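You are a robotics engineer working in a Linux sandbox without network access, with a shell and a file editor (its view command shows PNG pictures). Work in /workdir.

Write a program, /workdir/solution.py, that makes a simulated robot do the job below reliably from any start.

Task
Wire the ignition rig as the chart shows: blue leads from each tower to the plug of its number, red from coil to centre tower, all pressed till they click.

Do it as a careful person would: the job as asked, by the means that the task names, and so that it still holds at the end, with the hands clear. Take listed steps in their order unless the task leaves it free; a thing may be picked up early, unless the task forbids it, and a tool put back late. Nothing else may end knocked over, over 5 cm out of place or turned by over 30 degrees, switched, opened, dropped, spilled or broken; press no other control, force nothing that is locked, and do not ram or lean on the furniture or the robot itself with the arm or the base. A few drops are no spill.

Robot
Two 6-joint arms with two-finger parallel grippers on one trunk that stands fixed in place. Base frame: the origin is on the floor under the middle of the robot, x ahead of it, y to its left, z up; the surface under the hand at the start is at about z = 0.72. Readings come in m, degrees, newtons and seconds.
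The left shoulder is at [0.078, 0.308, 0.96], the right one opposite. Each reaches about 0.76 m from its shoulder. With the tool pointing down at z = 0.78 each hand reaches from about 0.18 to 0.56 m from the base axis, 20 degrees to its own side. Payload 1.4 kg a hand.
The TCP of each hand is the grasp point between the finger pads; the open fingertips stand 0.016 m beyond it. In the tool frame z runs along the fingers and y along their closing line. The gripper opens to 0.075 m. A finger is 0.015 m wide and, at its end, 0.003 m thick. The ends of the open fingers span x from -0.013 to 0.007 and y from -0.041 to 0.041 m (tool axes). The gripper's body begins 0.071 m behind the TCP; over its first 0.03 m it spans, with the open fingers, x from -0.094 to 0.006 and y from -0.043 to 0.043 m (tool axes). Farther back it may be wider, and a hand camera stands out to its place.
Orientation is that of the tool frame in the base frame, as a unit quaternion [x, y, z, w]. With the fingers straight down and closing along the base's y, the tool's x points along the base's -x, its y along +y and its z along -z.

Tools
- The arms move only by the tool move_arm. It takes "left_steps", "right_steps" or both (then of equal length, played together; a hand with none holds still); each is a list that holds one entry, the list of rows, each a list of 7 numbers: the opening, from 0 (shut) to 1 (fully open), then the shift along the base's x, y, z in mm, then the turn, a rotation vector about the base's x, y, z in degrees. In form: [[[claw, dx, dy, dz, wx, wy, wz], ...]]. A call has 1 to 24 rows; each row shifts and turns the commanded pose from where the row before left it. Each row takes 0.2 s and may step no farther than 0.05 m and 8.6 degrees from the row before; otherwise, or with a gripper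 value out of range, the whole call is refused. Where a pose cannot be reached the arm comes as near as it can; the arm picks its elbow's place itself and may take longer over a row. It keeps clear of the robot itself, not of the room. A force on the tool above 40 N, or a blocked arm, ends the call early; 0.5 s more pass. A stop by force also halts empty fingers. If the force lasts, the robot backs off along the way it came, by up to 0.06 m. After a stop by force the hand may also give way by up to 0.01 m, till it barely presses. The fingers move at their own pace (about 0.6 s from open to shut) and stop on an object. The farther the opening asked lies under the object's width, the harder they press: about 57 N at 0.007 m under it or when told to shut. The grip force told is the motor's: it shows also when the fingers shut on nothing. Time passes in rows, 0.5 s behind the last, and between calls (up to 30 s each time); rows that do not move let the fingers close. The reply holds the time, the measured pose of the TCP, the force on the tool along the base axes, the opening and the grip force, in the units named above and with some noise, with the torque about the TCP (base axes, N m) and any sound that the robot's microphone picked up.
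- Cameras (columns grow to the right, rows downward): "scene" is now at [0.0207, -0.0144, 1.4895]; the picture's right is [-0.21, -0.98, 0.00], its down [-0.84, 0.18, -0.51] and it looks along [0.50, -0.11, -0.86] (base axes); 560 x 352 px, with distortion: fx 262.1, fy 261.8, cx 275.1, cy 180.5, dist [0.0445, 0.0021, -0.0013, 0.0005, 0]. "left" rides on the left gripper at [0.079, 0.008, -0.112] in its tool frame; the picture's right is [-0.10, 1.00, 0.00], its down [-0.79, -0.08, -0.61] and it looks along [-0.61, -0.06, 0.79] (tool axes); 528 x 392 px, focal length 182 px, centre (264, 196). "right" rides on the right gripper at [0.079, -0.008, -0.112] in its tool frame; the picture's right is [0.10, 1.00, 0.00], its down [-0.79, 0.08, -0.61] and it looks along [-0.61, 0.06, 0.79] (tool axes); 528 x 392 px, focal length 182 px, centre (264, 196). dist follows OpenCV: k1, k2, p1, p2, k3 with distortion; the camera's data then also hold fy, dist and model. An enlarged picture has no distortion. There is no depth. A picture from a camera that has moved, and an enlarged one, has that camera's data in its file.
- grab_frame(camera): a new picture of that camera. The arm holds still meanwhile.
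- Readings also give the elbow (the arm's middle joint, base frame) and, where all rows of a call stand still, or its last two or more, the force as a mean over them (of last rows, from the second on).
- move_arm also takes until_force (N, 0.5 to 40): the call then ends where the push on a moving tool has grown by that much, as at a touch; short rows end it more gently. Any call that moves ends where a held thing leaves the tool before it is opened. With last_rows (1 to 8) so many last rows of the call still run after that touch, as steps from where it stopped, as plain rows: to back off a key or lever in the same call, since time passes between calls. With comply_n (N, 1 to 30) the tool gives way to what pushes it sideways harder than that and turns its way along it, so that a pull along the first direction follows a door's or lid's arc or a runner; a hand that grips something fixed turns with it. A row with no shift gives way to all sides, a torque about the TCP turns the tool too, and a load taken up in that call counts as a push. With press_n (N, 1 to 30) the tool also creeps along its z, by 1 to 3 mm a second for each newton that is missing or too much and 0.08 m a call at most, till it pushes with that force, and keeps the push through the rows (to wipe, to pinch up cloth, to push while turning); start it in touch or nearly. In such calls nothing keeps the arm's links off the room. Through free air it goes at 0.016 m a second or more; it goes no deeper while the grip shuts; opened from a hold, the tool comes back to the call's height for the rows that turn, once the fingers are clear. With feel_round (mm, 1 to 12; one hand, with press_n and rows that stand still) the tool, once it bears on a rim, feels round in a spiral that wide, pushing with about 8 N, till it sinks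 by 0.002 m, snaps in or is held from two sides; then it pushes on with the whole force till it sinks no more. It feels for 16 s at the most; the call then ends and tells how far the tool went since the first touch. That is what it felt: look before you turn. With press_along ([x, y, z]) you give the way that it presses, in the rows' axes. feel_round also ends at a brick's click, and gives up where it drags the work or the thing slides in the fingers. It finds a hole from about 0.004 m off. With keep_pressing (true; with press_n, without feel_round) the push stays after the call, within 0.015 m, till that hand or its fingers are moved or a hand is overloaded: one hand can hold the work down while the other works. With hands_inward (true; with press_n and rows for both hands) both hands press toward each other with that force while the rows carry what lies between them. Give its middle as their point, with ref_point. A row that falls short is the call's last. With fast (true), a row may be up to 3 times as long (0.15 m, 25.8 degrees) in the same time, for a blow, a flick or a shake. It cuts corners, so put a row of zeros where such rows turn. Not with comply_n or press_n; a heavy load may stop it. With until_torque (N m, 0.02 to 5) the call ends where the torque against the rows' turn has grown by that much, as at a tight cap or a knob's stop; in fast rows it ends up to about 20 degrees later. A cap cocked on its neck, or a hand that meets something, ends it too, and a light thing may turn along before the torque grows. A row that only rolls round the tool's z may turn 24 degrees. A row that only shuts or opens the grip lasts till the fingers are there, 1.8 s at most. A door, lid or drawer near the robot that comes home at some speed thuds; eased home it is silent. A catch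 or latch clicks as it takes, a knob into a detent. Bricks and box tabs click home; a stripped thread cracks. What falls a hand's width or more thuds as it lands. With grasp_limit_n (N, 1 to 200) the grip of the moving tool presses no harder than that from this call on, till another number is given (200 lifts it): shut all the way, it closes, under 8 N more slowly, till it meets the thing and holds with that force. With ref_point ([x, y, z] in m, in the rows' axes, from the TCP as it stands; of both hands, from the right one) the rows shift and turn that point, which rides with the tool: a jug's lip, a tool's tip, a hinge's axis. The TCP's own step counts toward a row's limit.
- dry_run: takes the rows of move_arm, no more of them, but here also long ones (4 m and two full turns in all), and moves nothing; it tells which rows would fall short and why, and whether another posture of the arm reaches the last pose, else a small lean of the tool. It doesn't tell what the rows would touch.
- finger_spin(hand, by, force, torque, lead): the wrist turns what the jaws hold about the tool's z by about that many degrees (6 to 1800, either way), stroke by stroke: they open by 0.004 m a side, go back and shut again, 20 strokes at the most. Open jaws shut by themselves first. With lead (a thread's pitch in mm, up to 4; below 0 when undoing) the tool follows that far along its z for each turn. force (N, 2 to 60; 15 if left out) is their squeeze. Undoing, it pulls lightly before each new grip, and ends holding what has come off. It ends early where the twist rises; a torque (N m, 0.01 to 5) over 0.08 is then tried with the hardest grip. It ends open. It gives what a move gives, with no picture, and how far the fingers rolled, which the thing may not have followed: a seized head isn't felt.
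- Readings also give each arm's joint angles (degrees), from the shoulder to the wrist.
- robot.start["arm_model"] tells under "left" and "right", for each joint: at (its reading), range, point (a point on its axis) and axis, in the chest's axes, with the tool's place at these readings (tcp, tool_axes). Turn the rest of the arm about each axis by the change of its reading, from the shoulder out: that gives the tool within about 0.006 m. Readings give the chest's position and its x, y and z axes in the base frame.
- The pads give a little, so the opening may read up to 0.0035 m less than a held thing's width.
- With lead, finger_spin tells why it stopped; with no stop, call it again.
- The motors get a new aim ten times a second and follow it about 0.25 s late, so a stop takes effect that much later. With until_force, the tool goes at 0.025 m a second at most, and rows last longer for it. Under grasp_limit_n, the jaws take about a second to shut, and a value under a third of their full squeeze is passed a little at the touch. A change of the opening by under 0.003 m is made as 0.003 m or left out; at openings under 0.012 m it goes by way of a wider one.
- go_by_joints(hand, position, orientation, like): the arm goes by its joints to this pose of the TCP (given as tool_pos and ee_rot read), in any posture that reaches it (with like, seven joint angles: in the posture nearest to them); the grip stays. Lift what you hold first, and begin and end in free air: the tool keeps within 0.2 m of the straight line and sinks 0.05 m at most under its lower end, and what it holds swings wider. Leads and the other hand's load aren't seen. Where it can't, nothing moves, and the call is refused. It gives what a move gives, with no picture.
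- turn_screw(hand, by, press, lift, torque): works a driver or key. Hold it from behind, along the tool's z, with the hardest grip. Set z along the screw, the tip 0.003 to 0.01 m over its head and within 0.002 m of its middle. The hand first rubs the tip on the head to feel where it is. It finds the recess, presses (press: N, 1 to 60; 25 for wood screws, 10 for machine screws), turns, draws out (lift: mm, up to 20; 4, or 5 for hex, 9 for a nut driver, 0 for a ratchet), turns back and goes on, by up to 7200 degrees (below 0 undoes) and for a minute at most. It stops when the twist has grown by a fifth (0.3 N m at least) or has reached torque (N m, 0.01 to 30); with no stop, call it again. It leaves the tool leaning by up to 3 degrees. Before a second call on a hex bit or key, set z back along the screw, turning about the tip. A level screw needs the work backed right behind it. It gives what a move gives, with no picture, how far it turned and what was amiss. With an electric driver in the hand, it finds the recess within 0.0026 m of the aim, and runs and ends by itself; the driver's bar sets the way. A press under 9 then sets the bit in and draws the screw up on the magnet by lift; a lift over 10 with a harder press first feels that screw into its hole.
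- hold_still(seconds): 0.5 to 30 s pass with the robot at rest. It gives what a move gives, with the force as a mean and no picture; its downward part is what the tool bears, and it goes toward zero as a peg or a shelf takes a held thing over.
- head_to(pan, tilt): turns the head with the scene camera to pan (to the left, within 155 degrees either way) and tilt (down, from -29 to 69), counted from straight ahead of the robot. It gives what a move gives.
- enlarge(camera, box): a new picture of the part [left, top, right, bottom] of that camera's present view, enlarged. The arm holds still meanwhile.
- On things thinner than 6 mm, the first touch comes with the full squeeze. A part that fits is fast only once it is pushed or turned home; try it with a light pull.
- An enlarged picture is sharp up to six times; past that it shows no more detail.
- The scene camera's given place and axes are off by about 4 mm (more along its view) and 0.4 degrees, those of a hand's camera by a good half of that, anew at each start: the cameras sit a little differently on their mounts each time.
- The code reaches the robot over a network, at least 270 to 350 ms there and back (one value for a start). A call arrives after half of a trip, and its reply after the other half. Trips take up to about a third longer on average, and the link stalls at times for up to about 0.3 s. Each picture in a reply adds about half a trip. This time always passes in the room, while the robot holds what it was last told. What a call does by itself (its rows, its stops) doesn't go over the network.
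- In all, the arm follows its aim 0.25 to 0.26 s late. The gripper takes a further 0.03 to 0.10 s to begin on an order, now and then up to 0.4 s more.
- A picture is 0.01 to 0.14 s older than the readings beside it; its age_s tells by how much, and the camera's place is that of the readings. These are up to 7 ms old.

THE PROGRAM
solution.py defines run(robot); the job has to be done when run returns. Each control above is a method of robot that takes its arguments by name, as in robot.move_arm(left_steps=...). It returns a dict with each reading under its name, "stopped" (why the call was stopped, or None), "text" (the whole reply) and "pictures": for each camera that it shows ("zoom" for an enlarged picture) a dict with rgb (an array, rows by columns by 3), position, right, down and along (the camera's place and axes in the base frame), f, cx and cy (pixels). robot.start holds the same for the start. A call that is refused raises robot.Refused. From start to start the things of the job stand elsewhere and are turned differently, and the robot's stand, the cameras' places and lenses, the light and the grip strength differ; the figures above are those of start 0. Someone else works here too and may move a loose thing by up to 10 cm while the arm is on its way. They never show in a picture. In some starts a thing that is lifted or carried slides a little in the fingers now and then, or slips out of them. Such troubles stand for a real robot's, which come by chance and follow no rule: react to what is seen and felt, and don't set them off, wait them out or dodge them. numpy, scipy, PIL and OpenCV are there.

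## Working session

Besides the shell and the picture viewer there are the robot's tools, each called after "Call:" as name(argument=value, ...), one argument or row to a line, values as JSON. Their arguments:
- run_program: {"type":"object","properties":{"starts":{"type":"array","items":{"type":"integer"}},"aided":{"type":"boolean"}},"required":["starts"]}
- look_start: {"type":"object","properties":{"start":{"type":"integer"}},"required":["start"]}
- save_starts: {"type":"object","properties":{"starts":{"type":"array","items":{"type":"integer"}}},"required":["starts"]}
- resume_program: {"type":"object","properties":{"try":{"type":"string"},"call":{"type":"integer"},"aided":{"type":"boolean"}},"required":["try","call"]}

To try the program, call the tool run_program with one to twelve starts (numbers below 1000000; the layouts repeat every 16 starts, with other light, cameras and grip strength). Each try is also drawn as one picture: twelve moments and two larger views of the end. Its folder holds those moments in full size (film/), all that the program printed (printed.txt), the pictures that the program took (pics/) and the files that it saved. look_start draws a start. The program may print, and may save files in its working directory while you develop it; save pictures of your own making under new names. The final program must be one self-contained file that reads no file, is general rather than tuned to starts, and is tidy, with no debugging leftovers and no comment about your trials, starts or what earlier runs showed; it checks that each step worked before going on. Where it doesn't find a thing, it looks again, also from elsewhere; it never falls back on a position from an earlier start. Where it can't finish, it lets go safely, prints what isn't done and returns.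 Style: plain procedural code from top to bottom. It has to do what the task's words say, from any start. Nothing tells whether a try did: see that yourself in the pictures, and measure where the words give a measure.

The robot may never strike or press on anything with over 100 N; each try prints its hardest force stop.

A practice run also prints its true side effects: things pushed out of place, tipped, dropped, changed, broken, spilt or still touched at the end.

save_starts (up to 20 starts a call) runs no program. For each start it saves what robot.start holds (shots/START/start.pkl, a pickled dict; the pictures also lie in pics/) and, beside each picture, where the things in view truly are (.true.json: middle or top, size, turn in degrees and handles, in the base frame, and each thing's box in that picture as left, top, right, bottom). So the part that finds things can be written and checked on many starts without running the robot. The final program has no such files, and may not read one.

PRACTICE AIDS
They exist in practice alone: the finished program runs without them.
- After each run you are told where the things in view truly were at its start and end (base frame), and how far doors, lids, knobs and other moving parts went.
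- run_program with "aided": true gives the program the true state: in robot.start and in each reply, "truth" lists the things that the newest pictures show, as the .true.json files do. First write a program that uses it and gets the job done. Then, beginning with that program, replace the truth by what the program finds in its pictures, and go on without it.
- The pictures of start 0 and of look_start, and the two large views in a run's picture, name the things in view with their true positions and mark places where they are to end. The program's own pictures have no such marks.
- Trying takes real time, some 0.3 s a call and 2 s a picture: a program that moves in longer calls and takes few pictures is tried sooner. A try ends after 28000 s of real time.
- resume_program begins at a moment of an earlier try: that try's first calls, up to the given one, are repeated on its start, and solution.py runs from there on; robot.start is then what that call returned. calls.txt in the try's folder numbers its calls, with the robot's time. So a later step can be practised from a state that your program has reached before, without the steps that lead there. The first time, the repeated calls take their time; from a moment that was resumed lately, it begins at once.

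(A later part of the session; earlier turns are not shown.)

```bash
cd /workdir && cat src/p3_move.py src/p7_plan.py
```

```text
# ---------------------------------------------------------------- moving

USUAL_REST = np.radians([-40.0, -20.0, 100.0, 60.0, 90.0, 0.0])


def take_readings(reply):
    S.last = reply
    S.read = {hand: pose(Rotation.from_quat(reply[hand + "_ee_rot"]).as_matrix(), reply[hand + "_tool_pos"]) for hand in SIDE}


def call(name, **arguments):
    reply = getattr(S.robot, name)(**arguments)
    if "time_s" in reply:
        take_readings(reply)
    S.clicks += "snap" in str(reply.get("heard"))
    S.pops += "pop" in str(reply.get("heard"))
    return reply


def read_pose(hand):
    return S.read[hand]


def joints(hand):
    """The true joint angles of an arm."""
    q = joints_for(hand, read_pose(hand))
    if np.isnan(q).any():
        q = np.radians(S.last[hand + "_joint angles"])[[0, 1, 3, 4, 5, 6]]
    return q + joint_error(hand, gravity_load(hand, q), S.calibration)


def tool(hand):
    """The true pose of a hand's tool."""
    return forward(hand, joints(hand))


def opening(hand):
    return S.last[hand + "_opening"]


def as_read(hand, q):
    """The tool's pose as the robot reads it at the true joint angles q."""
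    return forward(hand, q - joint_error(hand, gravity_load(hand, q - S.calibration[OFFSETS[hand]]), S.calibration))


def play(paths, origin=None, **options):
    """Send each hand through its list of poses (as read), one to a row. Gives the reason for a stop, or None.

    The rows start from the measured pose, or from origin where the robot is known to aim elsewhere.
    """
    length = max(len(path) for path in paths.values())
    steps = {}
    for hand, path in paths.items():
        poses = np.array([read_pose(hand) if origin is None else origin] + list(path) + [path[-1]] * (length - len(path)))
        shifts = np.diff(poses[:, :3, 3], axis=0) * 1000
        turns = np.degrees(rotvec(poses[1:, :3, :3] @ np.swapaxes(poses[:-1, :3, :3], -1, -2)))
        claw = np.full((length, 1), np.clip(S.claw[hand] / FULL_OPENING, 0, 1))
        steps[hand + "_steps"] = np.hstack([claw, shifts, turns])
    parts = 1 + np.max([np.maximum(norm(rows[:, 1:4]) / 45, norm(rows[:, 4:]) / 8) for rows in steps.values()], 0).astype(int)
    for key, rows in steps.items():
        steps[key] = np.repeat(np.c_[rows[:, 0], rows[:, 1:] / parts[:, None]], parts, 0).round(4).tolist()
    for first in range(0, parts.sum(), 24):
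        reply = call("move_arm", **{key: [rows[first:first + 24]] for key, rows in steps.items()}, **options)
        if reply["stopped"]:
            return reply["stopped"]
    return None


def stay(hand, rows=1, **options):
    return play({hand: [read_pose(hand)] * rows}, **options)


def wait(seconds):
    call("hold_still", seconds=max(0.5, seconds))


def set_grip(hand, width, **options):
    S.claw[hand] = width
    stay(hand, **options)


def eased(count):
    """Fractions of a way for so many rows, slow at both ends."""
    t = np.arange(1, count + 1) / count
    return 0.4 * t + 0.6 * t * t * (3 - 2 * t)


def between(A, B, fractions):
    """Poses on the straight way from A to B."""
    t = np.asarray(fractions)[:, None]
    return pose(rotation(t * rotvec(B[:3, :3] @ A[:3, :3].T)) @ A[:3, :3], A[:3, 3] + t * (B[:3, 3] - A[:3, 3]))


def glide(goals, speed=0.1, **options):
    """Move the tools in straight lines to true poses."""
    ways = {hand: (read_pose(hand), as_read(hand, joints_for(hand, T))) for hand, T in goals.items()}
    if any(np.isnan(B).any() for _, B in ways.values()):
        return "out of reach"
    count = max(max(norm(B[:3, 3] - A[:3, 3]) / (0.2 * speed), norm(rotvec(B[:3, :3] @ A[:3, :3].T)) / min(0.1, 1.2 * speed))
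                for A, B in ways.values())
    return play({hand: between(A, B, eased(int(count) + 1)) for hand, (A, B) in ways.items()}, **options)


def settle(hand, T, point=np.zeros(3), tolerance=0.001, tries=4):
    """Correct the aim until a point of the tool has come to rest where the true pose T has it."""
    goal = as_read(hand, joints_for(hand, T))
    if np.isnan(goal).any():
        return False
    for attempt in range(tries + 1):
        now = read_pose(hand)
        shift, twist = carry(goal, point) - carry(now, point), rotvec(goal[:3, :3] @ now[:3, :3].T)
        if norm(shift) < tolerance and norm(twist) < 0.035:
            return True
        if attempt == tries or norm(shift) > 0.03 or norm(twist) > 0.25:
            return False
        R = rotation(0.5 * twist) @ now[:3, :3]
        if play({hand: [pose(R, carry(now, point) + 0.7 * shift - R @ point)]}):
            return False


def reach_for(hand, q, places, point=np.zeros(3)):
    """The joint angles q with shoulder and elbow changed so that a point of the tool comes to the places."""
    q = q.copy()
    for _ in range(4):
        p = carry(forward(hand, q[:, None] + 1e-4 * np.eye(4, 6) * [1, 1, 1, 0, 0, 0]), point)
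        J = (p[:, :3] - p[:, 3:]) / 1e-4
        q[:, :3] += np.linalg.solve(J @ np.swapaxes(J, 1, 2) + 1e-4 * np.eye(3), J @ (places - p[:, 3])[..., None])[..., 0]
    return q


def way_points(way, step, straight):
    """Configurations of both arms (rows of 2 x 6 angles) on a way through the given ones."""
    pieces = [np.linspace(a, b, int(np.abs(b - a).max() / step) + 2) for a, b in zip(way, way[1:])]
    for piece in pieces if straight else []:
        for k, hand in enumerate(SIDE):
            piece[:, k] = reach_for(hand, piece[:, k], np.linspace(*forward(hand, piece[[0, -1], k])[:, :3, 3], len(piece)))
    return np.concatenate([pieces[0][:1]] + [piece[1:] for piece in pieces])


def strand_gap(hand, q, width):
    """Gap between an arm and the cables that are already plugged."""
    if not len(S.strands):
        return np.ones(q.shape[:-1])
    centres, radii = arm_balls(hand, q, width)
    return (cKDTree(S.strands).query(centres, distance_upper_bound=0.12)[0].clip(max=1) - radii).min(-1)


def way_lack(way, moving, extra):
    """How much room a way of both arms lacks, beyond what its two ends lack."""
    q = way_points(way, 0.07, extra is not None)
    width = {hand: max(opening(hand), S.claw[hand]) for hand in SIDE}
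    gaps = [1.5 * (arms_gap("left", q[:, 0], width["left"], q[:, 1], width["right"]) - 0.03)]
    for k, hand in enumerate(SIDE):
        if hand in moving:
            gaps.append(room_gaps(hand, q[:, k], width[hand]).min(-1) - 0.035)
            gaps.append(strand_gap(hand, q[:, k], width[hand]) - 0.02)
            gaps.append(0.3 * np.minimum(joint_room(hand, q[:, k]), q[:, k, 2] - 0.3) - 0.01)
    if extra:
        gaps += list(extra(dict(zip(SIDE, (q[:, 0], q[:, 1])))))
    gaps, gone = np.array(gaps), np.r_[0, np.cumsum(np.abs(np.diff(q, axis=0)).max((1, 2)))]
    allowed = np.minimum(0, np.minimum(gaps[:, :1] + 0.05 * gone, gaps[:, -1:] + 0.05 * (gone[-1] - gone)))
    lack = np.maximum(allowed - gaps - 0.004, 0)
    return lack.max() + lack.sum(0).mean()


def find_way(start, end, moving, extra):
    """The least lack of room on a way from start to end, and the configurations of both arms on that way."""
    free = np.array([[hand in moving] for hand in SIDE])
    best = trial = (way_lack([start, end], moving, extra), [start, end])
    for attempt in range(600):
        if best[0] <= 0.00002 * max(attempt - 50, 0):
            break
        phase = attempt % 150
        if phase < 35 or len(trial[1]) == 2:
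            spread = 0.1 + 0.014 * min(phase, 35)
            vias = [start + (t + S.random.normal(0, spread / 3, (2, 1))) * (end - start) - [0, spread, spread / 2, 0, 0, 0]
                    + S.random.normal(0, spread, (2, 6)) for t in ((0.5,) if attempt < 14 else (0.25, 0.75))]
        else:
            vias = [q + S.random.normal(0, S.random.uniform(0.05, 0.35), (2, 6)) * (S.random.random((2, 6)) < 0.4) for q in trial[1][1:-1]]
        way = [start] + [np.where(free, np.clip(q, JOINT_LOW + 0.1, JOINT_HIGH - 0.1), start) for q in vias] + [end]
        lack = way_lack(way, moving, extra)
        if lack < trial[0] or phase == 0:
            trial = (lack, way)
        best = min(best, trial, key=lambda found: found[0])
    for _ in range(25 * (len(best[1]) > 2)):  # shorten the detour
        way = np.array(best[1])
        way[1:-1] += S.random.uniform(0, 0.3, (1, 2, 6)) * (np.linspace(start, end, len(way)) - way)[1:-1]
        best = min((way_lack(way, moving, extra), way), best, key=lambda found: found[0])
    say('   way', attempt, round(best[0], 3)) if attempt > 60 else 0
    return best


def travel(goals, speed=0.2, extra=None, most_lack=0.02, **options):
    """Move to true joint angles on a way that keeps clear of things, and back again if something bars it.

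    With a load, extra(q) gives its gaps, and the TCPs go in straight pieces.
    """
    start = np.array([joints(hand) for hand in SIDE])
    end = np.array([goals.get(hand, start[k]) for k, hand in enumerate(SIDE)])
    lack, way = (np.inf, None) if np.isnan(end).any() else find_way(start, end, goals, extra)
    if lack > most_lack:
        S.trail = (np.array([start, start]), list(goals))
        return False
    S.trail = (way_points(way, 0.005, extra is not None), list(goals))
    if run_along(*S.trail, speed, **options):
        return all(norm(joints(hand) - q) < 0.3 for hand, q in goals.items())
    S.stops += 1
    retrace()
    return False


def run_along(q, hands, speed, **options):
    """Move the hands through densely spaced configurations. Gives whether they got to the end."""
    poses = {hand: as_read(hand, q[:, k]) for k, hand in enumerate(SIDE) if hand in hands}
    cost = np.max([np.maximum(norm(np.diff(T[:, :3, 3], axis=0)) / (0.2 * min(speed, 0.17)),
                              norm(rotvec(T[1:, :3, :3] @ np.swapaxes(T[:-1, :3, :3], -1, -2))) / min(0.1, 0.8 * speed))
                   for T in poses.values()], 0)
    cost = np.r_[0, np.cumsum(cost)]
    rows = np.minimum(np.searchsorted(cost, eased(int(cost[-1]) + 2) * cost[-1] - 1e-9), len(q) - 1)
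    return not play({hand: T[rows] for hand, T in poses.items()}, **options)


def retrace():
    """Go back along the last way, which frees whatever was caught on it."""
    q, hands = S.trail
    reached = norm(q - [joints(hand) for hand in SIDE]).sum(1).argmin()
    say('retrace', reached, len(q))
    return run_along(q[max(reached, 1)::-1], hands, 0.1)


def choose_rests():
    """For each arm a high posture that leaves the scene camera a free view of the bench."""
    bench = carry(rig_pose(), [[x, y, 0.73] for x in (-0.14, 0.05, 0.3) for y in np.arange(-0.33, 0.4, 0.06)])
    for hand in SIDE:
        q = np.clip(USUAL_REST + S.random.normal(0, 0.3, (400, 6)) * [1.3, 0.6, 1, 1, 0.5, 0], JOINT_LOW + 0.15, JOINT_HIGH - 0.15)
        q = q[(room_gaps(hand, q, FULL_OPENING).min(-1) > 0.045) & (q[:, 1] > -0.65)]
        centres, radii = arm_balls(hand, q, FULL_OPENING)
        gap = sight_gap(camera_now("scene")[:3, 3], bench, centres[:, None], radii).min(-1)
        S.rest[hand] = q[(np.minimum(gap, 0.02) - 0.02 * norm(q - USUAL_REST)).argmax()]


def rest(*hands):
    return all([travel({hand: S.rest[hand]}) for hand in hands if norm(joints(hand) - S.rest[hand]) > 0.1])


def begin(robot):
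    S.robot = robot
    take_readings(robot.start)
    S.random = np.random.default_rng(0)
    S.calibration = np.zeros(len(CALIBRATION_SPREAD))
    S.calibration[0] = 0.5
    S.covariance = np.diag(CALIBRATION_SPREAD ** 2)
    S.claw = {hand: FULL_OPENING for hand in SIDE}
    S.rest = {hand: USUAL_REST for hand in SIDE}
    S.hand_view = make_view("left", robot.start["pictures"]["left"])
    S.chart = (0.23, 0.0, 0.0, 0.3)
    S.plugged = {}
    S.held = {}
    S.clicks = S.pops = S.stops = 0
    S.missed = []
    S.strands = S.loose = S.in_the_way = np.zeros((0, 3))
    S.moved_aside = 0


# ---------------------------------------------------------------- planning how the boots go in
# A grip is the tool's pose in the frame of the boot whose tail it holds.

GRIP_POINT = np.array([-0.0165, 0.0, -0.0045])
RELEASE_OPENING = 0.02
STIFFNESS = np.array([300.0, 300.0, 300.0, 11.0, 10.0, 9.0])  # of the joints, N m per radian
HEADINGS = np.radians(np.arange(-180, 180, 10))
LEANS, TILTS = (a.ravel() for a in np.meshgrid(np.radians(np.r_[-160:-60:20, -60:61:10, 80:181:20]), np.radians([-15, 0, 10, 20, 30])))
REGRIP_COST = 4.0
PAD = pose(np.eye(3), [-0.001, 0.0, 0.006])  # where the tail lies between the fingers
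GRIPS = (pose(turn(0, LEANS) @ turn(1, -TILTS), GRIP_POINT - np.outer(0.003 * np.abs(TILTS) + 0.0017 * np.abs(np.sin(LEANS)), [1, 0, 0]))
         @ inverse(PAD))


def seated(name, angle):
    """Pose of a boot that is home in a socket, with its tail heading that way."""
    return frame(-UP, -heading(np.asarray(angle, float)), socket_place(name) + BARREL_BASE * UP)


def yielding(hand, q, point):
    """How far the joints must be aimed beyond q for each newton that a point of the tool is to push along x, y and z."""
    T = forward(hand, q[..., None, :] + 1e-4 * np.eye(7, 6))
    places = dot(T[..., :3, :3], point[..., None, None, :]) + T[..., :3, 3]
    return (places[..., :6, :] - places[..., 6:, :]) / 1e-4 / STIFFNESS[:, None]


def pressing_costs(hand, T, point, width):
    """How awkward it is for a hand to press down with a point of its tool at the poses T."""
    q, point = joints_for(hand, T), np.broadcast_to(point, T.shape[:-2] + (3,))
    room = np.minimum(joint_room(hand, q), joint_room(hand, joints_for(hand, shifted(T, 0.04 * UP))))
    room = np.minimum(np.minimum(room, joint_room(hand, q - 25 * yielding(hand, q, point)[..., 2]) + 0.05), np.nan_to_num(q[..., 2]) - 0.38)
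    good, cost = room > 0.06, np.full(room.shape, 99.0)
    if good.any():
        gaps = room_gaps(hand, q[good], width)
        body, fingers = gaps[:, 2 * len(FINGER_BALLS):].min(1), gaps[:, :2 * len(FINGER_BALLS)].min(1)
        strut = unit(point[good] + TCP_FROM_WRIST + [0, 0, 0.04])
        cost[good] = (12 * np.maximum(0.3 - room[good], 0) ** 2 + 12 * np.maximum(1.05 - q[good][:, 2], 0) ** 2
                      + 2.5 * (1 + dot(T[good][:, 2, :3], strut))
                      + 100 * np.maximum(0.025 - body, 0) + 250 * np.maximum(0.004 - fingers, 0)
                      + 99 * ((body < 0.006) | (fingers < -0.002))
                      + 25 * np.maximum(0.008 - strand_gap(hand, q[good], width), 0))
    return cost


def seating_costs(hand, name, grips):
    """For each grip and heading of the tail, how awkward it is for the hand to put a boot into a socket."""
    boots = seated(name, HEADINGS)
    tail_gap = bench_distance(carry(boots, TAIL_END - np.outer([0, 0.012, 0.025], [1, 0, 0]))).min(1)
    slant = np.arccos(unit(PIN_TIP - (grips @ mount(hand))[:, :3, 3])[:, 2:])  # seen from straight above, the boot hides its pin
    return (pressing_costs(hand, boots @ grips[:, None], carry(inverse(grips), PIN_TIP)[:, None], RELEASE_OPENING)
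            + 100 * np.maximum(0.014 - tail_gap, 0) + 99 * (tail_gap < 0.006)
            + 80 * np.maximum(0.6 - slant, 0) ** 2 + 15 * np.maximum(slant - 0.95, 0) ** 2)


def loop_shapes(names):
    """For each pair of tail headings, the curve that a lead's cable would roughly take, seen from above."""
    ways = heading(HEADINGS)[:, :2]
    a, b = (socket_place(name)[:2] - TAIL_END[0] * ways for name in names)
    t = np.linspace(0, 1, 25)[:, None]
    chord = (1 - t) ** 2 * (1 + 2 * t) * a[:, None, None] + t ** 2 * (3 - 2 * t) * b[:, None]
    bulge = t * (1 - t) ** 2 * ways[:, None, None] + t ** 2 * (1 - t) * ways[:, None]
    size = np.full(chord.shape[:2] + (1, 1), 0.3)
    for _ in range(8):
        length = norm(np.diff(chord + size * bulge, axis=2)).sum(2)
        size = np.clip(size + 1.5 * (0.87 * CABLE_LENGTH - length)[..., None, None], 0.05, 1.2)
    return chord + size * bulge


def loop_costs(names):
    """For each pair of tail headings, how sharply the cable bends and how near it comes to free sockets and loose leads."""
    curves = loop_shapes(names)
    steps = np.diff(curves, axis=2)
    bends = np.arccos(np.clip(dot(unit(steps[:, :, 1:]), unit(steps[:, :, :-1])), -1, 1))
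    cost = 0.004 * np.minimum(bends ** 2 / np.maximum(norm(steps[:, :, 1:]), 0.008), 150).sum(2)
    for name in SOCKETS:
        if name not in S.plugged:
            part = {names[0]: slice(8, None), names[1]: slice(-8)}.get(name, slice(None))
            nearest = norm(curves[:, :, part] - socket_place(name)[:2]).min(2)
            cost = cost + (0.8 if name in ("coil", "centre tower") else 2.0) * np.exp(-(nearest / 0.028) ** 2)
    loose = S.loose[np.abs(to_rig(S.loose)[:, 1]) > 0.16, :2]
    return cost + 0.2 * np.exp(-(cKDTree(loose).query(curves)[0] / 0.02) ** 2).sum(2).clip(max=5)


def weigh_loops(plan):
    """Note what each course of the cable costs, with the loose leads lying as they do now."""
    leftward = socket_place(plan.names[1])[1] - socket_place(plan.names[0])[1]
    loop = loop_costs(plan.names)
    plan.loop = np.array([loop + 10 * max(leftward, 0), loop.T + 10 * max(-leftward, 0)])


def make_plan(names, colour):
    """Costs of all the ways to put in one lead, for both ways to share its sockets out between the hands."""
    plan = SimpleNamespace(names=names, colour=colour, shares=[dict(zip(SIDE, pair)) for pair in (names, names[::-1])])
    plan.clearings = plan.given_up = plan.failed_regrips = 0
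    plan.seating = {hand: np.array([seating_costs(hand, share[hand], GRIPS) for share in plan.shares]) for hand in SIDE}
    plan.failed = {name: np.zeros(len(HEADINGS)) for name in names}
    weigh_loops(plan)
    return plan


def off_heading(angle):
    """How far each of the headings is from an angle."""
    return np.abs((HEADINGS - angle + np.pi) % (2 * np.pi) - np.pi)


def tail_heading(B):
    return np.arctan2(-B[1, 0], -B[0, 0])


def hand_costs(plan, hand):
    """For each share and heading of the tail, the cost of a hand's part: with the grip that it has, and with a new one."""
    costs = np.full((2, 2, len(HEADINGS)), 99.0)
    for k, share in enumerate(plan.shares):
        name = share[hand]
        if name in S.plugged:
            costs[0, k] *= (off_heading(tail_heading(S.plugged[name])) > 0.09) | (hand in S.held)
            continue
        if hand in S.held:
            costs[0, k] = plan.failed[name] + seating_costs(hand, name, inverse(S.held[hand])[None])[0]
        again = (REGRIP_COST + 1.5 * plan.failed_regrips) * (hand in S.held)
        costs[1, k] = 0.5 * plan.failed[name] + plan.seating[hand][k].min(0) + again
    return costs


def heading_costs(plan):
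    """Cost for each share and each pair of tail headings (left, right)."""
    return plan.loop + hand_costs(plan, "left").min(0)[:, :, None] + hand_costs(plan, "right").min(0)[:, None]


def best_seating(plan):
    """The cheapest way to go on: its cost, and for each hand the socket, the tail's heading and whether it must grip anew."""
    cost = heading_costs(plan)
    k, *ways = index = np.unravel_index(cost.argmin(), cost.shape)
    return SimpleNamespace(cost=cost.min(), index=index, sockets=plan.shares[k], angles=dict(zip(SIDE, HEADINGS[ways])),
                           anew=[hand for hand, way in zip(SIDE, ways) if hand in S.held and hand_costs(plan, hand)[:, k, way].argmin()])


def grip_costs(plan, hand, most=REGRIP_COST):
    """For each of the grips that a hand may take, how much more than the best one it costs to go on with."""
    own = hand_costs(plan, hand)
    others = heading_costs(plan).min(2 if hand == "left" else 1) - own.min(0) + own[1] - plan.seating[hand].min(1)
    cost = (plan.seating[hand] + others[:, None]).min((0, 2)).reshape(len(set(TILTS)), -1)
    cost = np.minimum(cost - cost.min(), most)
    cost = (0.5 * cost + 0.5 * ndimage.uniform_filter(cost, 3, mode="nearest")).ravel() + 2 * (TILTS - 0.2) ** 2
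    cost = cost + 0.7 * np.maximum(np.abs(LEANS) - 1.3, 0)
    return cost - cost.min()
```

```bash
cd /workdir && cat src/p8_air.py
```

```text
# ---------------------------------------------------------------- taking the boots of a hanging lead

TAKE_OPENING = 0.04
STAND_OFF = 0.07
HANG = CABLE_LENGTH + 0.02


def hang_line(holder, q):
    """Top and bottom of the space in which a lead may hang from a hand."""
    top = forward(holder, q)[..., :3, 3]
    return top, top - HANG * UP


def hanging(holder):
    """The gaps that a lead hanging from a hand needs on a way."""
    def gaps(q):
        top, bottom = hang_line(holder, q[holder])
        return (np.minimum(bench_distance(bottom), trunk_distance(bottom)) - 0.04,
                sight_gap(top, bottom, *arm_balls(OTHER[holder], q[OTHER[holder]], FULL_OPENING)) - 0.09)
    return gaps


def well_inside(points):
    """The nearest places that are far enough from the table's edges and the chart for a lead to fall there."""
    return carry(rig_pose(), np.clip(to_rig(points), [-0.03, -0.18, 0], [0.11, 0.28, 9]))


def off_table(points):
    return norm(points - well_inside(points))


def draw_to(hand, goal, speed, **options):
    """Bring a hand that holds a lead to about a place, as straight as the arm allows."""
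    now = joints(hand)
    q = now + S.random.normal(0, 0.4, (300, 6)) * [0, 0, 0, 1, 0.5, 0.5] - (goal - tool(hand)[:3, 3])[2] * np.array([0, 1.2, 0.3, 0, 0, 0])
    q = reach_for(hand, q, goal + S.random.normal(0, 0.025, (300, 3)))
    cost = (10 * norm(forward(hand, q)[:, :3, 3] - goal) + 0.3 * norm(q - now)
            + 20 * np.maximum(0.15 - np.minimum(joint_room(hand, q), q[:, 2] - 0.35), 0)
            + 50 * np.maximum(0.04 - room_gaps(hand, q, 0.0).min(-1), 0))
    return travel({hand: q[cost.argmin()]}, speed, lambda q: (), **options)


def hoist(hand):
    """Draw a held lead up until it hangs free. Gives False, and puts it back, where it is caught on something."""
    rest(OTHER[hand])
    mishaps, start = S.pops + S.stops, tool(hand)[:3, 3]
    care = {"until_force": min(20 + 6 * len(S.missed), 39)} if S.plugged or on_rig(start) else {}
    draw_to(hand, well_inside(np.r_[start[:2], 1.1]), 0.07, **care)
    if S.pops + S.stops == mishaps:
        return True
    S.missed.append(start)
    retrace()
    return False


def holding_cost(hand, T, q):
    """How poor a place and posture are for holding a lead up."""
    return 10 * off_table(T[:, :3, 3]) + 15 * np.maximum(0.2 - np.minimum(joint_room(hand, q), np.nan_to_num(q[:, 2]) - 0.35), 0)


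def holding_places(hand, count, y, spread):
    """Random places between the arms at which to hold a lead up, some of them high, and what their height costs."""
    higher = 0.22 * S.random.random(count) ** 2.5
    places = [0.43, y, 1.24 if hand in S.held else 1.19] + S.random.normal(size=(count, 3)) * spread + np.outer(higher, UP)
    return places, 3 * higher


def holding_poses(hand, count):
    """Random poses in which a hand holds a lead up between the arms and leaves room for the other hand."""
    s = SIDE[hand]
    yaw, pitch = s * S.random.uniform(-1.7, 0.2, count), S.random.uniform(-0.2, 1.0, count)
    R = turn(2, yaw) @ turn(1, np.pi / 2 + pitch) @ turn(2, S.random.uniform(-2.0, 2.0, count))
    places, cost = holding_places(hand, count, 0.03 * s, [0.05, 0.06, 0.02])
    T = pose(R, places)
    q = joints_for(hand, T)
    cost = cost + holding_cost(hand, T, q) + 12 * np.maximum((1.27 if hand in S.held else 1.2) - T[:, 2, 3], 0)
    if hand in S.held:  # a cable that leaves the tail upward may fall across the gripper
        cost = cost + 4 * np.maximum(-(T @ S.held[hand])[:, 2, 0] - 0.2, 0) + 2 * np.maximum(0.25 - pitch, 0)
    else:
        cost = cost + 3 * np.maximum(np.abs(R[:, 2, 0]) - 0.15, 0) + 0.5 * np.abs(yaw + 1.1 * s) + np.abs(pitch - 0.35)
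    return T[cost < 3], q[cost < 3], cost[cost < 3]


def present(hand, lower_side=None):
    """Hold a lead up, with the given direction of the tool pointing down as far as it can, or else in any new way."""
    T, q, cost = holding_poses(hand, 6000)
    if lower_side is None:
        cost = cost + 1.5 * np.cos(norm(rotvec(T[:, :3, :3] @ tool(hand)[:3, :3].T))) + 0.5 * S.random.normal(size=6) @ q.T
    else:
        cost = cost + 2 * T[:, 2, :3] @ lower_side + 0.5 * np.abs(q[:, 4] - np.pi / 2)
    return len(q) and travel({hand: q[cost.argmin()]}, 0.12, hanging(hand))


def views_of_lead(holder, middle):
    """Pictures of a hanging lead from the free hand's camera, at places far apart, and from the scene camera."""
    hand = OTHER[holder]
    S.claw[hand] = FULL_OPENING
    ends = middle + 0.13 * np.vstack([np.eye(3), -np.eye(3)])
    options = viewing_poses(hand, middle, 0.34, 0.44, (-0.3, 0.5), 14000)
    options = options[sight_gap(middle + 0.05 * UP, middle - 0.15 * UP, *arm_balls(hand, options, FULL_OPENING)) > 0.15]
    eyes = (forward(hand, options) @ mount(hand))[:, :3, 3]
    hidden = sight_gap(eyes, middle, *arm_balls(holder, joints(holder), 0.01)) < 0.03
    sides = unit(eyes - middle)
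    visited, views = [unit(camera_now("scene")[:3, 3] - middle)], []
    for _ in range(6):
        if len(views) == 3 or not len(options):
            break
        novelty = np.min([norm(sides - side) for side in visited], 0).clip(max=0.8)
        k = (novelty - 0.1 * norm(options - joints(hand)) - 0.4 * hidden).argmax()
        visited.append(sides[k])
        if travel({hand: options[k]}, extra=hanging(holder)):
            views.append(look(hand, ends, 0.04))
    return views[::-1] + [look("scene", ends, 0.04)]


def own_length(views, colour, line, known):
    """How much of a line at least two pictures show as cable, apart from points that are known already."""
    seen = sum((sample(colours(view)[colour], project(view, line)) > 0.3)
               & (norm(project(view, line)[:, None] - project(view, known)).min(1) > 0.008 * view.scale) for view in views)
    return STEP * np.sum(seen >= 2)


def scan_lead(holder, colour, drop):
    """Look at the hanging lead, whose ends are about that far down.

    Gives its free boots, points all over it, and whether other leads hang on it.
    """
    top = tool(holder)[:3, 3]
    held = tool(holder) @ S.held[holder] if holder in S.held else None
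    views = views_of_lead(holder, (top if held is None else carry(held, [-0.07, 0, 0])) - drop * UP)
    keep('air', views, holder, colour)
    if len(views) < 3:
        return [], top[None], False

    def around(points):
        near = (norm(points[..., :2] - top[:2]) < 0.22) & (points[..., 2] < top[2] + 0.12) & (points[..., 2] > 0.87)
        near[near] = bench_distance(points[near]) > 0.025
        return near

    def free(points):
        return around(points) & (True if held is None else norm(points - carry(held, PIN_MIDDLE)) > 0.025)

    boots = [boot for boot in find_boots(views, colour, free) if held is None or norm(boot.pose[:3, 3] - held[:3, 3]) > 0.035]
    lines = [line[around(line)] for line in [boot.line for boot in boots] + trace_cables(views, colour, around)]
    lengths = [own_length(views, colour, line, np.vstack([top] + lines[:k])) for k, line in enumerate(lines)]
    lines = [line for k, line in enumerate(lines) if k < len(boots) or lengths[k] > 0.4 * STEP * len(line)]
    other_colour = "red" if colour == "blue" else "blue"
    tangled = (len(boots) > (2 if held is None else 1) or sum(sorted(lengths)[-2:]) > 1.5 * CABLE_LENGTH
               or any(len(boot.line) > 16 for boot in find_boots(views, other_colour, free)))
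    if held is not None:
        tangled |= any(norm(boot.line - carry(held, TAIL_END)).min() > CABLE_LENGTH - STEP * len(boot.line) + 0.05 for boot in boots)
    say('scan', [(round(b.share, 2), 6 * len(b.line) - 6) for b in boots], [int(1000 * l) for l in lengths if l], 'tangled' * int(tangled))
    pins = [carry(boot.pose, np.outer([-0.3, 0.3, 1], PIN_TIP)) for boot in boots]
    return [boot.pose for boot in boots], np.vstack([top] + lines + pins), tangled


def lead_gap(hand, q, points):
    """Gap between an arm with its fingers ready and points of a lead, for each of several cases."""
    centres, radii = arm_balls(hand, q, TAKE_OPENING)
    square = dot(centres, centres)[:, :, None] + dot(points, points)[:, None] - 2 * centres @ np.swapaxes(points, 1, 2)
    return (np.sqrt(np.maximum(square, 0)) - radii[:, None]).min((1, 2))


def hanging_twist(B):
    """The heading at which a cable would end up that leaves a boot's tail and bends straight down."""
    tail = -B[..., :3, 0]
    axis = np.cross(tail, -UP)
    pin = (rotation(unit(axis) * np.arccos(-tail[..., 2:].clip(-1, 1))) @ B[..., :3, 2:3])[..., 0]
    return np.arctan2(pin[..., 1], pin[..., 0])


def holder_moves(holder):
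    """Ways to move the holding hand: joint angles, how the lead would move, the cost, and whether that is a guess."""
    T, count = tool(holder), 4000
    yaws = S.random.uniform(-2.2, 2.2, count)
    places, cost = holding_places(holder, count, 0.0, [0.06, 0.09, 0.03])
    level = pose(turn(2, yaws) @ T[:3, :3], places)
    q = joints_for(holder, level)
    cost = cost + holding_cost(holder, level, q) + 0.1 * np.abs(yaws)
    usable = np.flatnonzero(cost < 3)[:550]
    tilted, tilted_q, tilted_cost = (part[:400] for part in holding_poses(holder, count))
    moves = tilted @ inverse(T)
    if holder in S.held:
        twist = hanging_twist(tilted @ S.held[holder]) - hanging_twist(T @ S.held[holder])
        root = carry(S.held[holder], [-0.07, 0, 0])
        moves = pose(turn(2, twist), carry(tilted, root)) @ pose(np.eye(3), -carry(T, root))
    return (np.vstack([q[usable], tilted_q]), np.vstack([level[usable] @ inverse(T), moves]),
            np.r_[cost[usable], 0.5 * tilted_cost + 1.6 + 1.5 * (1 - moves[:, 2, 2])],
            np.arange(len(usable) + len(moves)) >= len(usable))


def snag_costs(takes, points):
    """For each pose of the tool, how much of a lead lies where the fingers pass as they come in and shut."""
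    x, y, z = np.moveaxis(carry(inverse(takes), points), -1, 0)
    within = np.minimum(0.021 - z, np.minimum(0.011 - x, x + 0.012 + 0.65 * (0.016 - z)))
    aside = 7 * np.clip((np.abs(y) - 0.005) / 0.008, 0, 1)
    threaded = 12 * np.clip(-(z + 0.004) / 0.008, 0, 1) * np.clip((x + 0.022) / 0.02, 0, 1)
    return (np.clip(within / 0.006, 0, 1) * np.maximum(aside, threaded) * (np.abs(y) < TAKE_OPENING / 2 + 0.015)).max(1)


def choose_take(holder, boots, points, grip_cost):
    """The cheapest way for the free hand to get one of the boots, with a move of the holding hand."""
    hand = OTHER[holder]
    q, moves, move_cost, guessed = holder_moves(holder)
    best = SimpleNamespace(cost=np.inf, guessed=False)
    for B in boots:
        first = grip_cost + snag_costs(B @ GRIPS, points)
        grips = np.argsort(first)[:70]
        takes = moves[:, None] @ B @ GRIPS[grips]
        near, far = joints_for(hand, takes), joints_for(hand, backed(takes, STAND_OFF))
        room = np.minimum(np.minimum(joint_room(hand, near), joint_room(hand, far) + 0.08), np.nan_to_num(near[..., 2]) - 0.4)
        behind = -carry(inverse(B @ GRIPS[grips]), points.mean(0))[:, 2]
        cost = (move_cost[:, None] + first[grips]
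                + 30 * np.maximum(0.3 - room, 0) ** 2 + 99 * (room < 0.1)
                + 25 * np.maximum((0.97 if holder in S.held else 1.11) - takes[..., 2, 3], 0) + 10 * off_table(takes[..., :3, 3])
                + 20 * np.maximum(behind - 0.02, 0) * (holder not in S.held))
        order = np.argsort(cost + S.random.uniform(0, 1.5, cost.shape), None)[:700]
        m, g = np.unravel_index(order[cost.ravel()[order] < 50], cost.shape)
        if not len(m):
            continue
        cost, others = cost[m, g], carry(moves[m], points[norm(points - carry(B, GRIP_POINT)) > 0.035])
        for postures in (near[m, g], far[m, g]):
            gap = np.minimum(arms_gap(hand, postures, TAKE_OPENING, q[m], 0.01), room_gaps(hand, postures, TAKE_OPENING).min(1))
            cost = cost + 60 * np.maximum(0.04 - gap, 0) + 99 * (gap < 0.018) + 100 * np.maximum(0.018 - lead_gap(hand, postures, others), 0)
        k = cost.argmin()
        if cost[k] < best.cost:
            best = SimpleNamespace(cost=cost[k], boot=B, index=grips[g[k]], guessed=guessed[m[k]],
                                   goals={holder: q[m[k]], hand: far[m[k], g[k]]})
    return best


def refit_boot(views, colour, start, spread, trust):
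    """Fit a boot from a start and, if little of its outline is found, from starts rolled about its pin and its tail."""
    found, shares, _ = fit_boot(views, colour, start, spread, trust)
    if shares[0] < 0.7:
        for twist in ([0, 0, 0.6], [0, 0, -0.6], [0.35, 0, 0], [-0.35, 0, 0]):
            other, other_shares, _ = fit_boot(views, colour, found @ pose(rotation(twist), np.zeros(3)), spread, trust)
            if other_shares.sum() > shares.sum() + 0.08:
                found, shares = other, other_shares
    return found, shares


def follow_boot(hand, colour, B, doubt):
    """Look at a hanging boot that should be near the pose B until it is found at rest. Gives its pose or None."""
    still = False
    for _ in range(5):
        views = boot_views(hand, B, 0.012 + 2 * doubt)
        spread = np.r_[[doubt] * 3, [0.06 + 10 * doubt] * 3]
        tries = S.random.normal(size=(4000, 6)) * spread
        start = likely_boots(views, colour, B @ pose(rotation(tries[:, 3:]), tries[:, :3]), 1)[0] if doubt > 0.004 else B
        found, shares = refit_boot(views, colour, start, np.minimum(spread, [0.003] * 3 + [0.15] * 3), 1.5 * spread)
        keep('hand', views, found); d = inverse(B) @ found
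        say('   follow', shares.round(2), (d[:3, 3] * 1000).round(1), np.degrees(rotvec(d[:3, :3])).round())
        if shares.max() > 0.4 and shares[0] > 0.2:
            moved = norm(carry(found, GRIP_POINT) - carry(B, GRIP_POINT))
            if moved < 0.002 or (still and moved < 0.004):
                return found
            B, doubt, still = found, np.clip(moved / 2, 0.003, 0.008), True
        else:
            doubt = min(1.5 * doubt, 0.015)
    return None


def holds_boot(hand):
    return 0.0072 < opening(hand) < 0.0135


def measure_grip(hand, colour, doubt):
    """Find anew how the boot sits in the fingers. Gives whether the pictures showed it there."""
    views = boot_views(hand, tool(hand) @ S.held[hand], 0.012)
    spread = np.array([doubt, doubt, doubt, 0.2, 0.12, 0.08])
    found, shares, _ = fit_boot(views, colour, tool(hand) @ S.held[hand], spread, spread, GRIP_POINT)
    keep('hand', views, found); d = inverse(tool(hand) @ S.held[hand]) @ found
    say('   grip', hand, shares.round(2), ((carry(d, GRIP_POINT) - GRIP_POINT) * 1000).round(1), np.degrees(rotvec(d[:3, :3])).round())
    if shares[0] > 0.35:
        S.held[hand] = inverse(tool(hand)) @ found
    return shares[0] > 0.35


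def let_go(hand, width, distance=0.05):
    """Open the fingers and draw them back."""
    S.held.pop(hand, None)
    set_grip(hand, width)
    T = tool(hand)
    for way in (backed(T, distance), shifted(backed(T, distance / 2), distance / 2 * UP), backed(T, distance / 2)):
        if joint_room(hand, joints_for(hand, way)) > 0:
            return not glide({hand: way}, 0.08)
    return False


def close_in(hand, colour, B, grip, doubt):
    """Bring the fingers round a hanging boot's tail, looking again on the way, and shut them."""
    for distance in (0.03, 0.0):
        B = follow_boot(hand, colour, B, doubt)
        if B is None or glide({hand: backed(B @ grip, distance)}, 0.06):
            return False
        settle(hand, backed(B @ grip, distance), tolerance=0.002 if distance else 0.001)
        doubt = 0.003
    set_grip(hand, 0.0)
    S.held[hand] = inverse(tool(hand)) @ B
    say('closed', opening(hand))
    return holds_boot(hand) and measure_grip(hand, colour, 0.002)


def lies_in_the_way(names, held_lead):
    """Whether a loose cable lies between two sockets, where a lead would trap it. Its places are noted."""
    course = np.linspace(*map(socket_place, names), 12) - 0.02 * UP
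    view = look("scene", course, 0.09)
    pixels = np.vstack([loose_pixels(view, colour, np.vstack([S.strands, held_lead])) for colour in ("blue", "red")])
    apart = norm(pixels[:, None] - project(view, course)) / view.scale
    near = apart.min(1) < 0.04
    length = STEP * len(np.unique(np.floor(pixels[near] / view.scale / STEP), axis=0))
    keep('way', view, pixels, near); say('in the way', round(length, 3))
    S.in_the_way = course[apart.argmin(1)[near & (length > 0.09)]]
    return length > 0.09


def take_boot(holder, plan):
    """Get the free hand a boot of the lead that hangs from the holder. Gives what went wrong, or None."""
    hand = OTHER[holder]
    grip_cost, missed, drop = grip_costs(plan, hand), 0.0, 0.19 if holder in S.held else 0.08
    for attempt in range(8):
        if not (holds_boot(holder) if holder in S.held else holds_cable(holder)):
            return "lost"
        boots, points, tangled = scan_lead(holder, plan.colour, drop)
        drop = np.clip(0.72 * (points[0, 2] - points[:, 2].min()), 0.16 if holder in S.held else 0.07, 0.22)
        if tangled:
            return "tangled"
        if plan.clearings < 2 and lies_in_the_way(plan.names, points):
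            plan.clearings += 1
            return "in the way"
        take = choose_take(holder, boots, points, grip_cost + missed)
        say('take cost %.1f' % take.cost, *([take.guessed, np.degrees([LEANS[take.index], TILTS[take.index]]).round()] if take.cost < 99 else []))
        if take.cost > 4 + 2 * take.guessed + 0.6 * attempt + 2 * plan.given_up:
            present(holder)
            continue
        if take.guessed:
            travel({holder: take.goals[holder]}, 0.12, hanging(holder))
            continue
        B, carried = inverse(tool(holder)) @ take.boot, carry(inverse(tool(holder)), points)
        S.claw[hand] = TAKE_OPENING
        if not travel(take.goals, 0.12, lambda q: [lead_gap(hand, q[hand], carry(forward(holder, q[holder]), carried)) - 0.04]):
            continue
        wait(1.5)
        if close_in(hand, plan.colour, tool(holder) @ B, GRIPS[take.index], 0.008):
            say('plan cost %.1f' % heading_costs(plan).min())
            if holder not in S.held:
                rest_of_lead = carry(inverse(tool(hand)) @ tool(holder), carried.mean(0))
                let_go(holder, TAKE_OPENING, STAND_OFF)
                travel({holder: S.rest[holder]}, extra=hanging(hand), most_lack=0.005)
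                present(hand, unit(unit(rest_of_lead) - S.held[hand][:3, 0]))
            return None
        missed = missed + 1.2 * np.exp(-((LEANS - LEANS[take.index]) / 0.35) ** 2)
        let_go(hand, TAKE_OPENING, STAND_OFF)
        retrace()
    plan.given_up += 1
    return "no grip"


def lay_down(hand):
    """Lay the hanging lead out on the table beside the rig, where the fewest cables are, and let go of it."""
    rest(OTHER[hand])
    count = 8000
    way = S.random.choice([-1, 1], (count, 1)) * rig_pose()[:3, 0]
    y = np.where(S.random.random(count) < 0.5, S.random.uniform(0.22, 0.3, count), S.random.uniform(-0.235, -0.21, count))
    middle = carry(rig_pose(), np.c_[S.random.normal(0.05, 0.015, count), y, 0 * y + TABLE_Z + 0.045])
    T = frame(S.random.normal(0, 0.45, (count, 3)) - UP, S.random.normal(size=(count, 3)), middle + 0.08 * way)
    high = shifted(T, 0.25 * UP - 0.13 * way)
    q, above = joints_for(hand, T), joints_for(hand, high)
    room = np.minimum(np.minimum(joint_room(hand, q), joint_room(hand, above)), np.nan_to_num(q[:, 2]) - 0.35)
    index = np.flatnonzero(room > 0.05)[:600]
    if len(index):
        q, above = q[index], above[index]
        gap = np.minimum(room_gaps(hand, q, TAKE_OPENING).min(1), strand_gap(hand, q, TAKE_OPENING))
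        apart = to_rig(np.vstack([S.loose, S.strands]))[:, :2] - to_rig(middle[index])[:, None, :2]
        crowd = np.exp(-dot(apart / [0.15, 0.05], apart / [0.15, 0.05])).sum(1)
        cost = 0.3 * norm(above - joints(hand)) + 100 * np.maximum(0.025 - gap, 0) + 2 * crowd / (crowd.max() + 10)
        for k in np.argsort(cost)[:20:5]:
            say('lay down', to_rig(middle[index[k]]).round(2), crowd[k].round(), crowd.max().round())
            draw_to(hand, np.r_[high[index[k], :2, 3], tool(hand)[2, 3]], 0.1)
            if travel({hand: above[k]}, 0.1, lambda q: ()) and travel({hand: q[k]}, 0.07, lambda q: ()):
                break
    let_go(hand, TAKE_OPENING, STAND_OFF)
    rest(hand)
```

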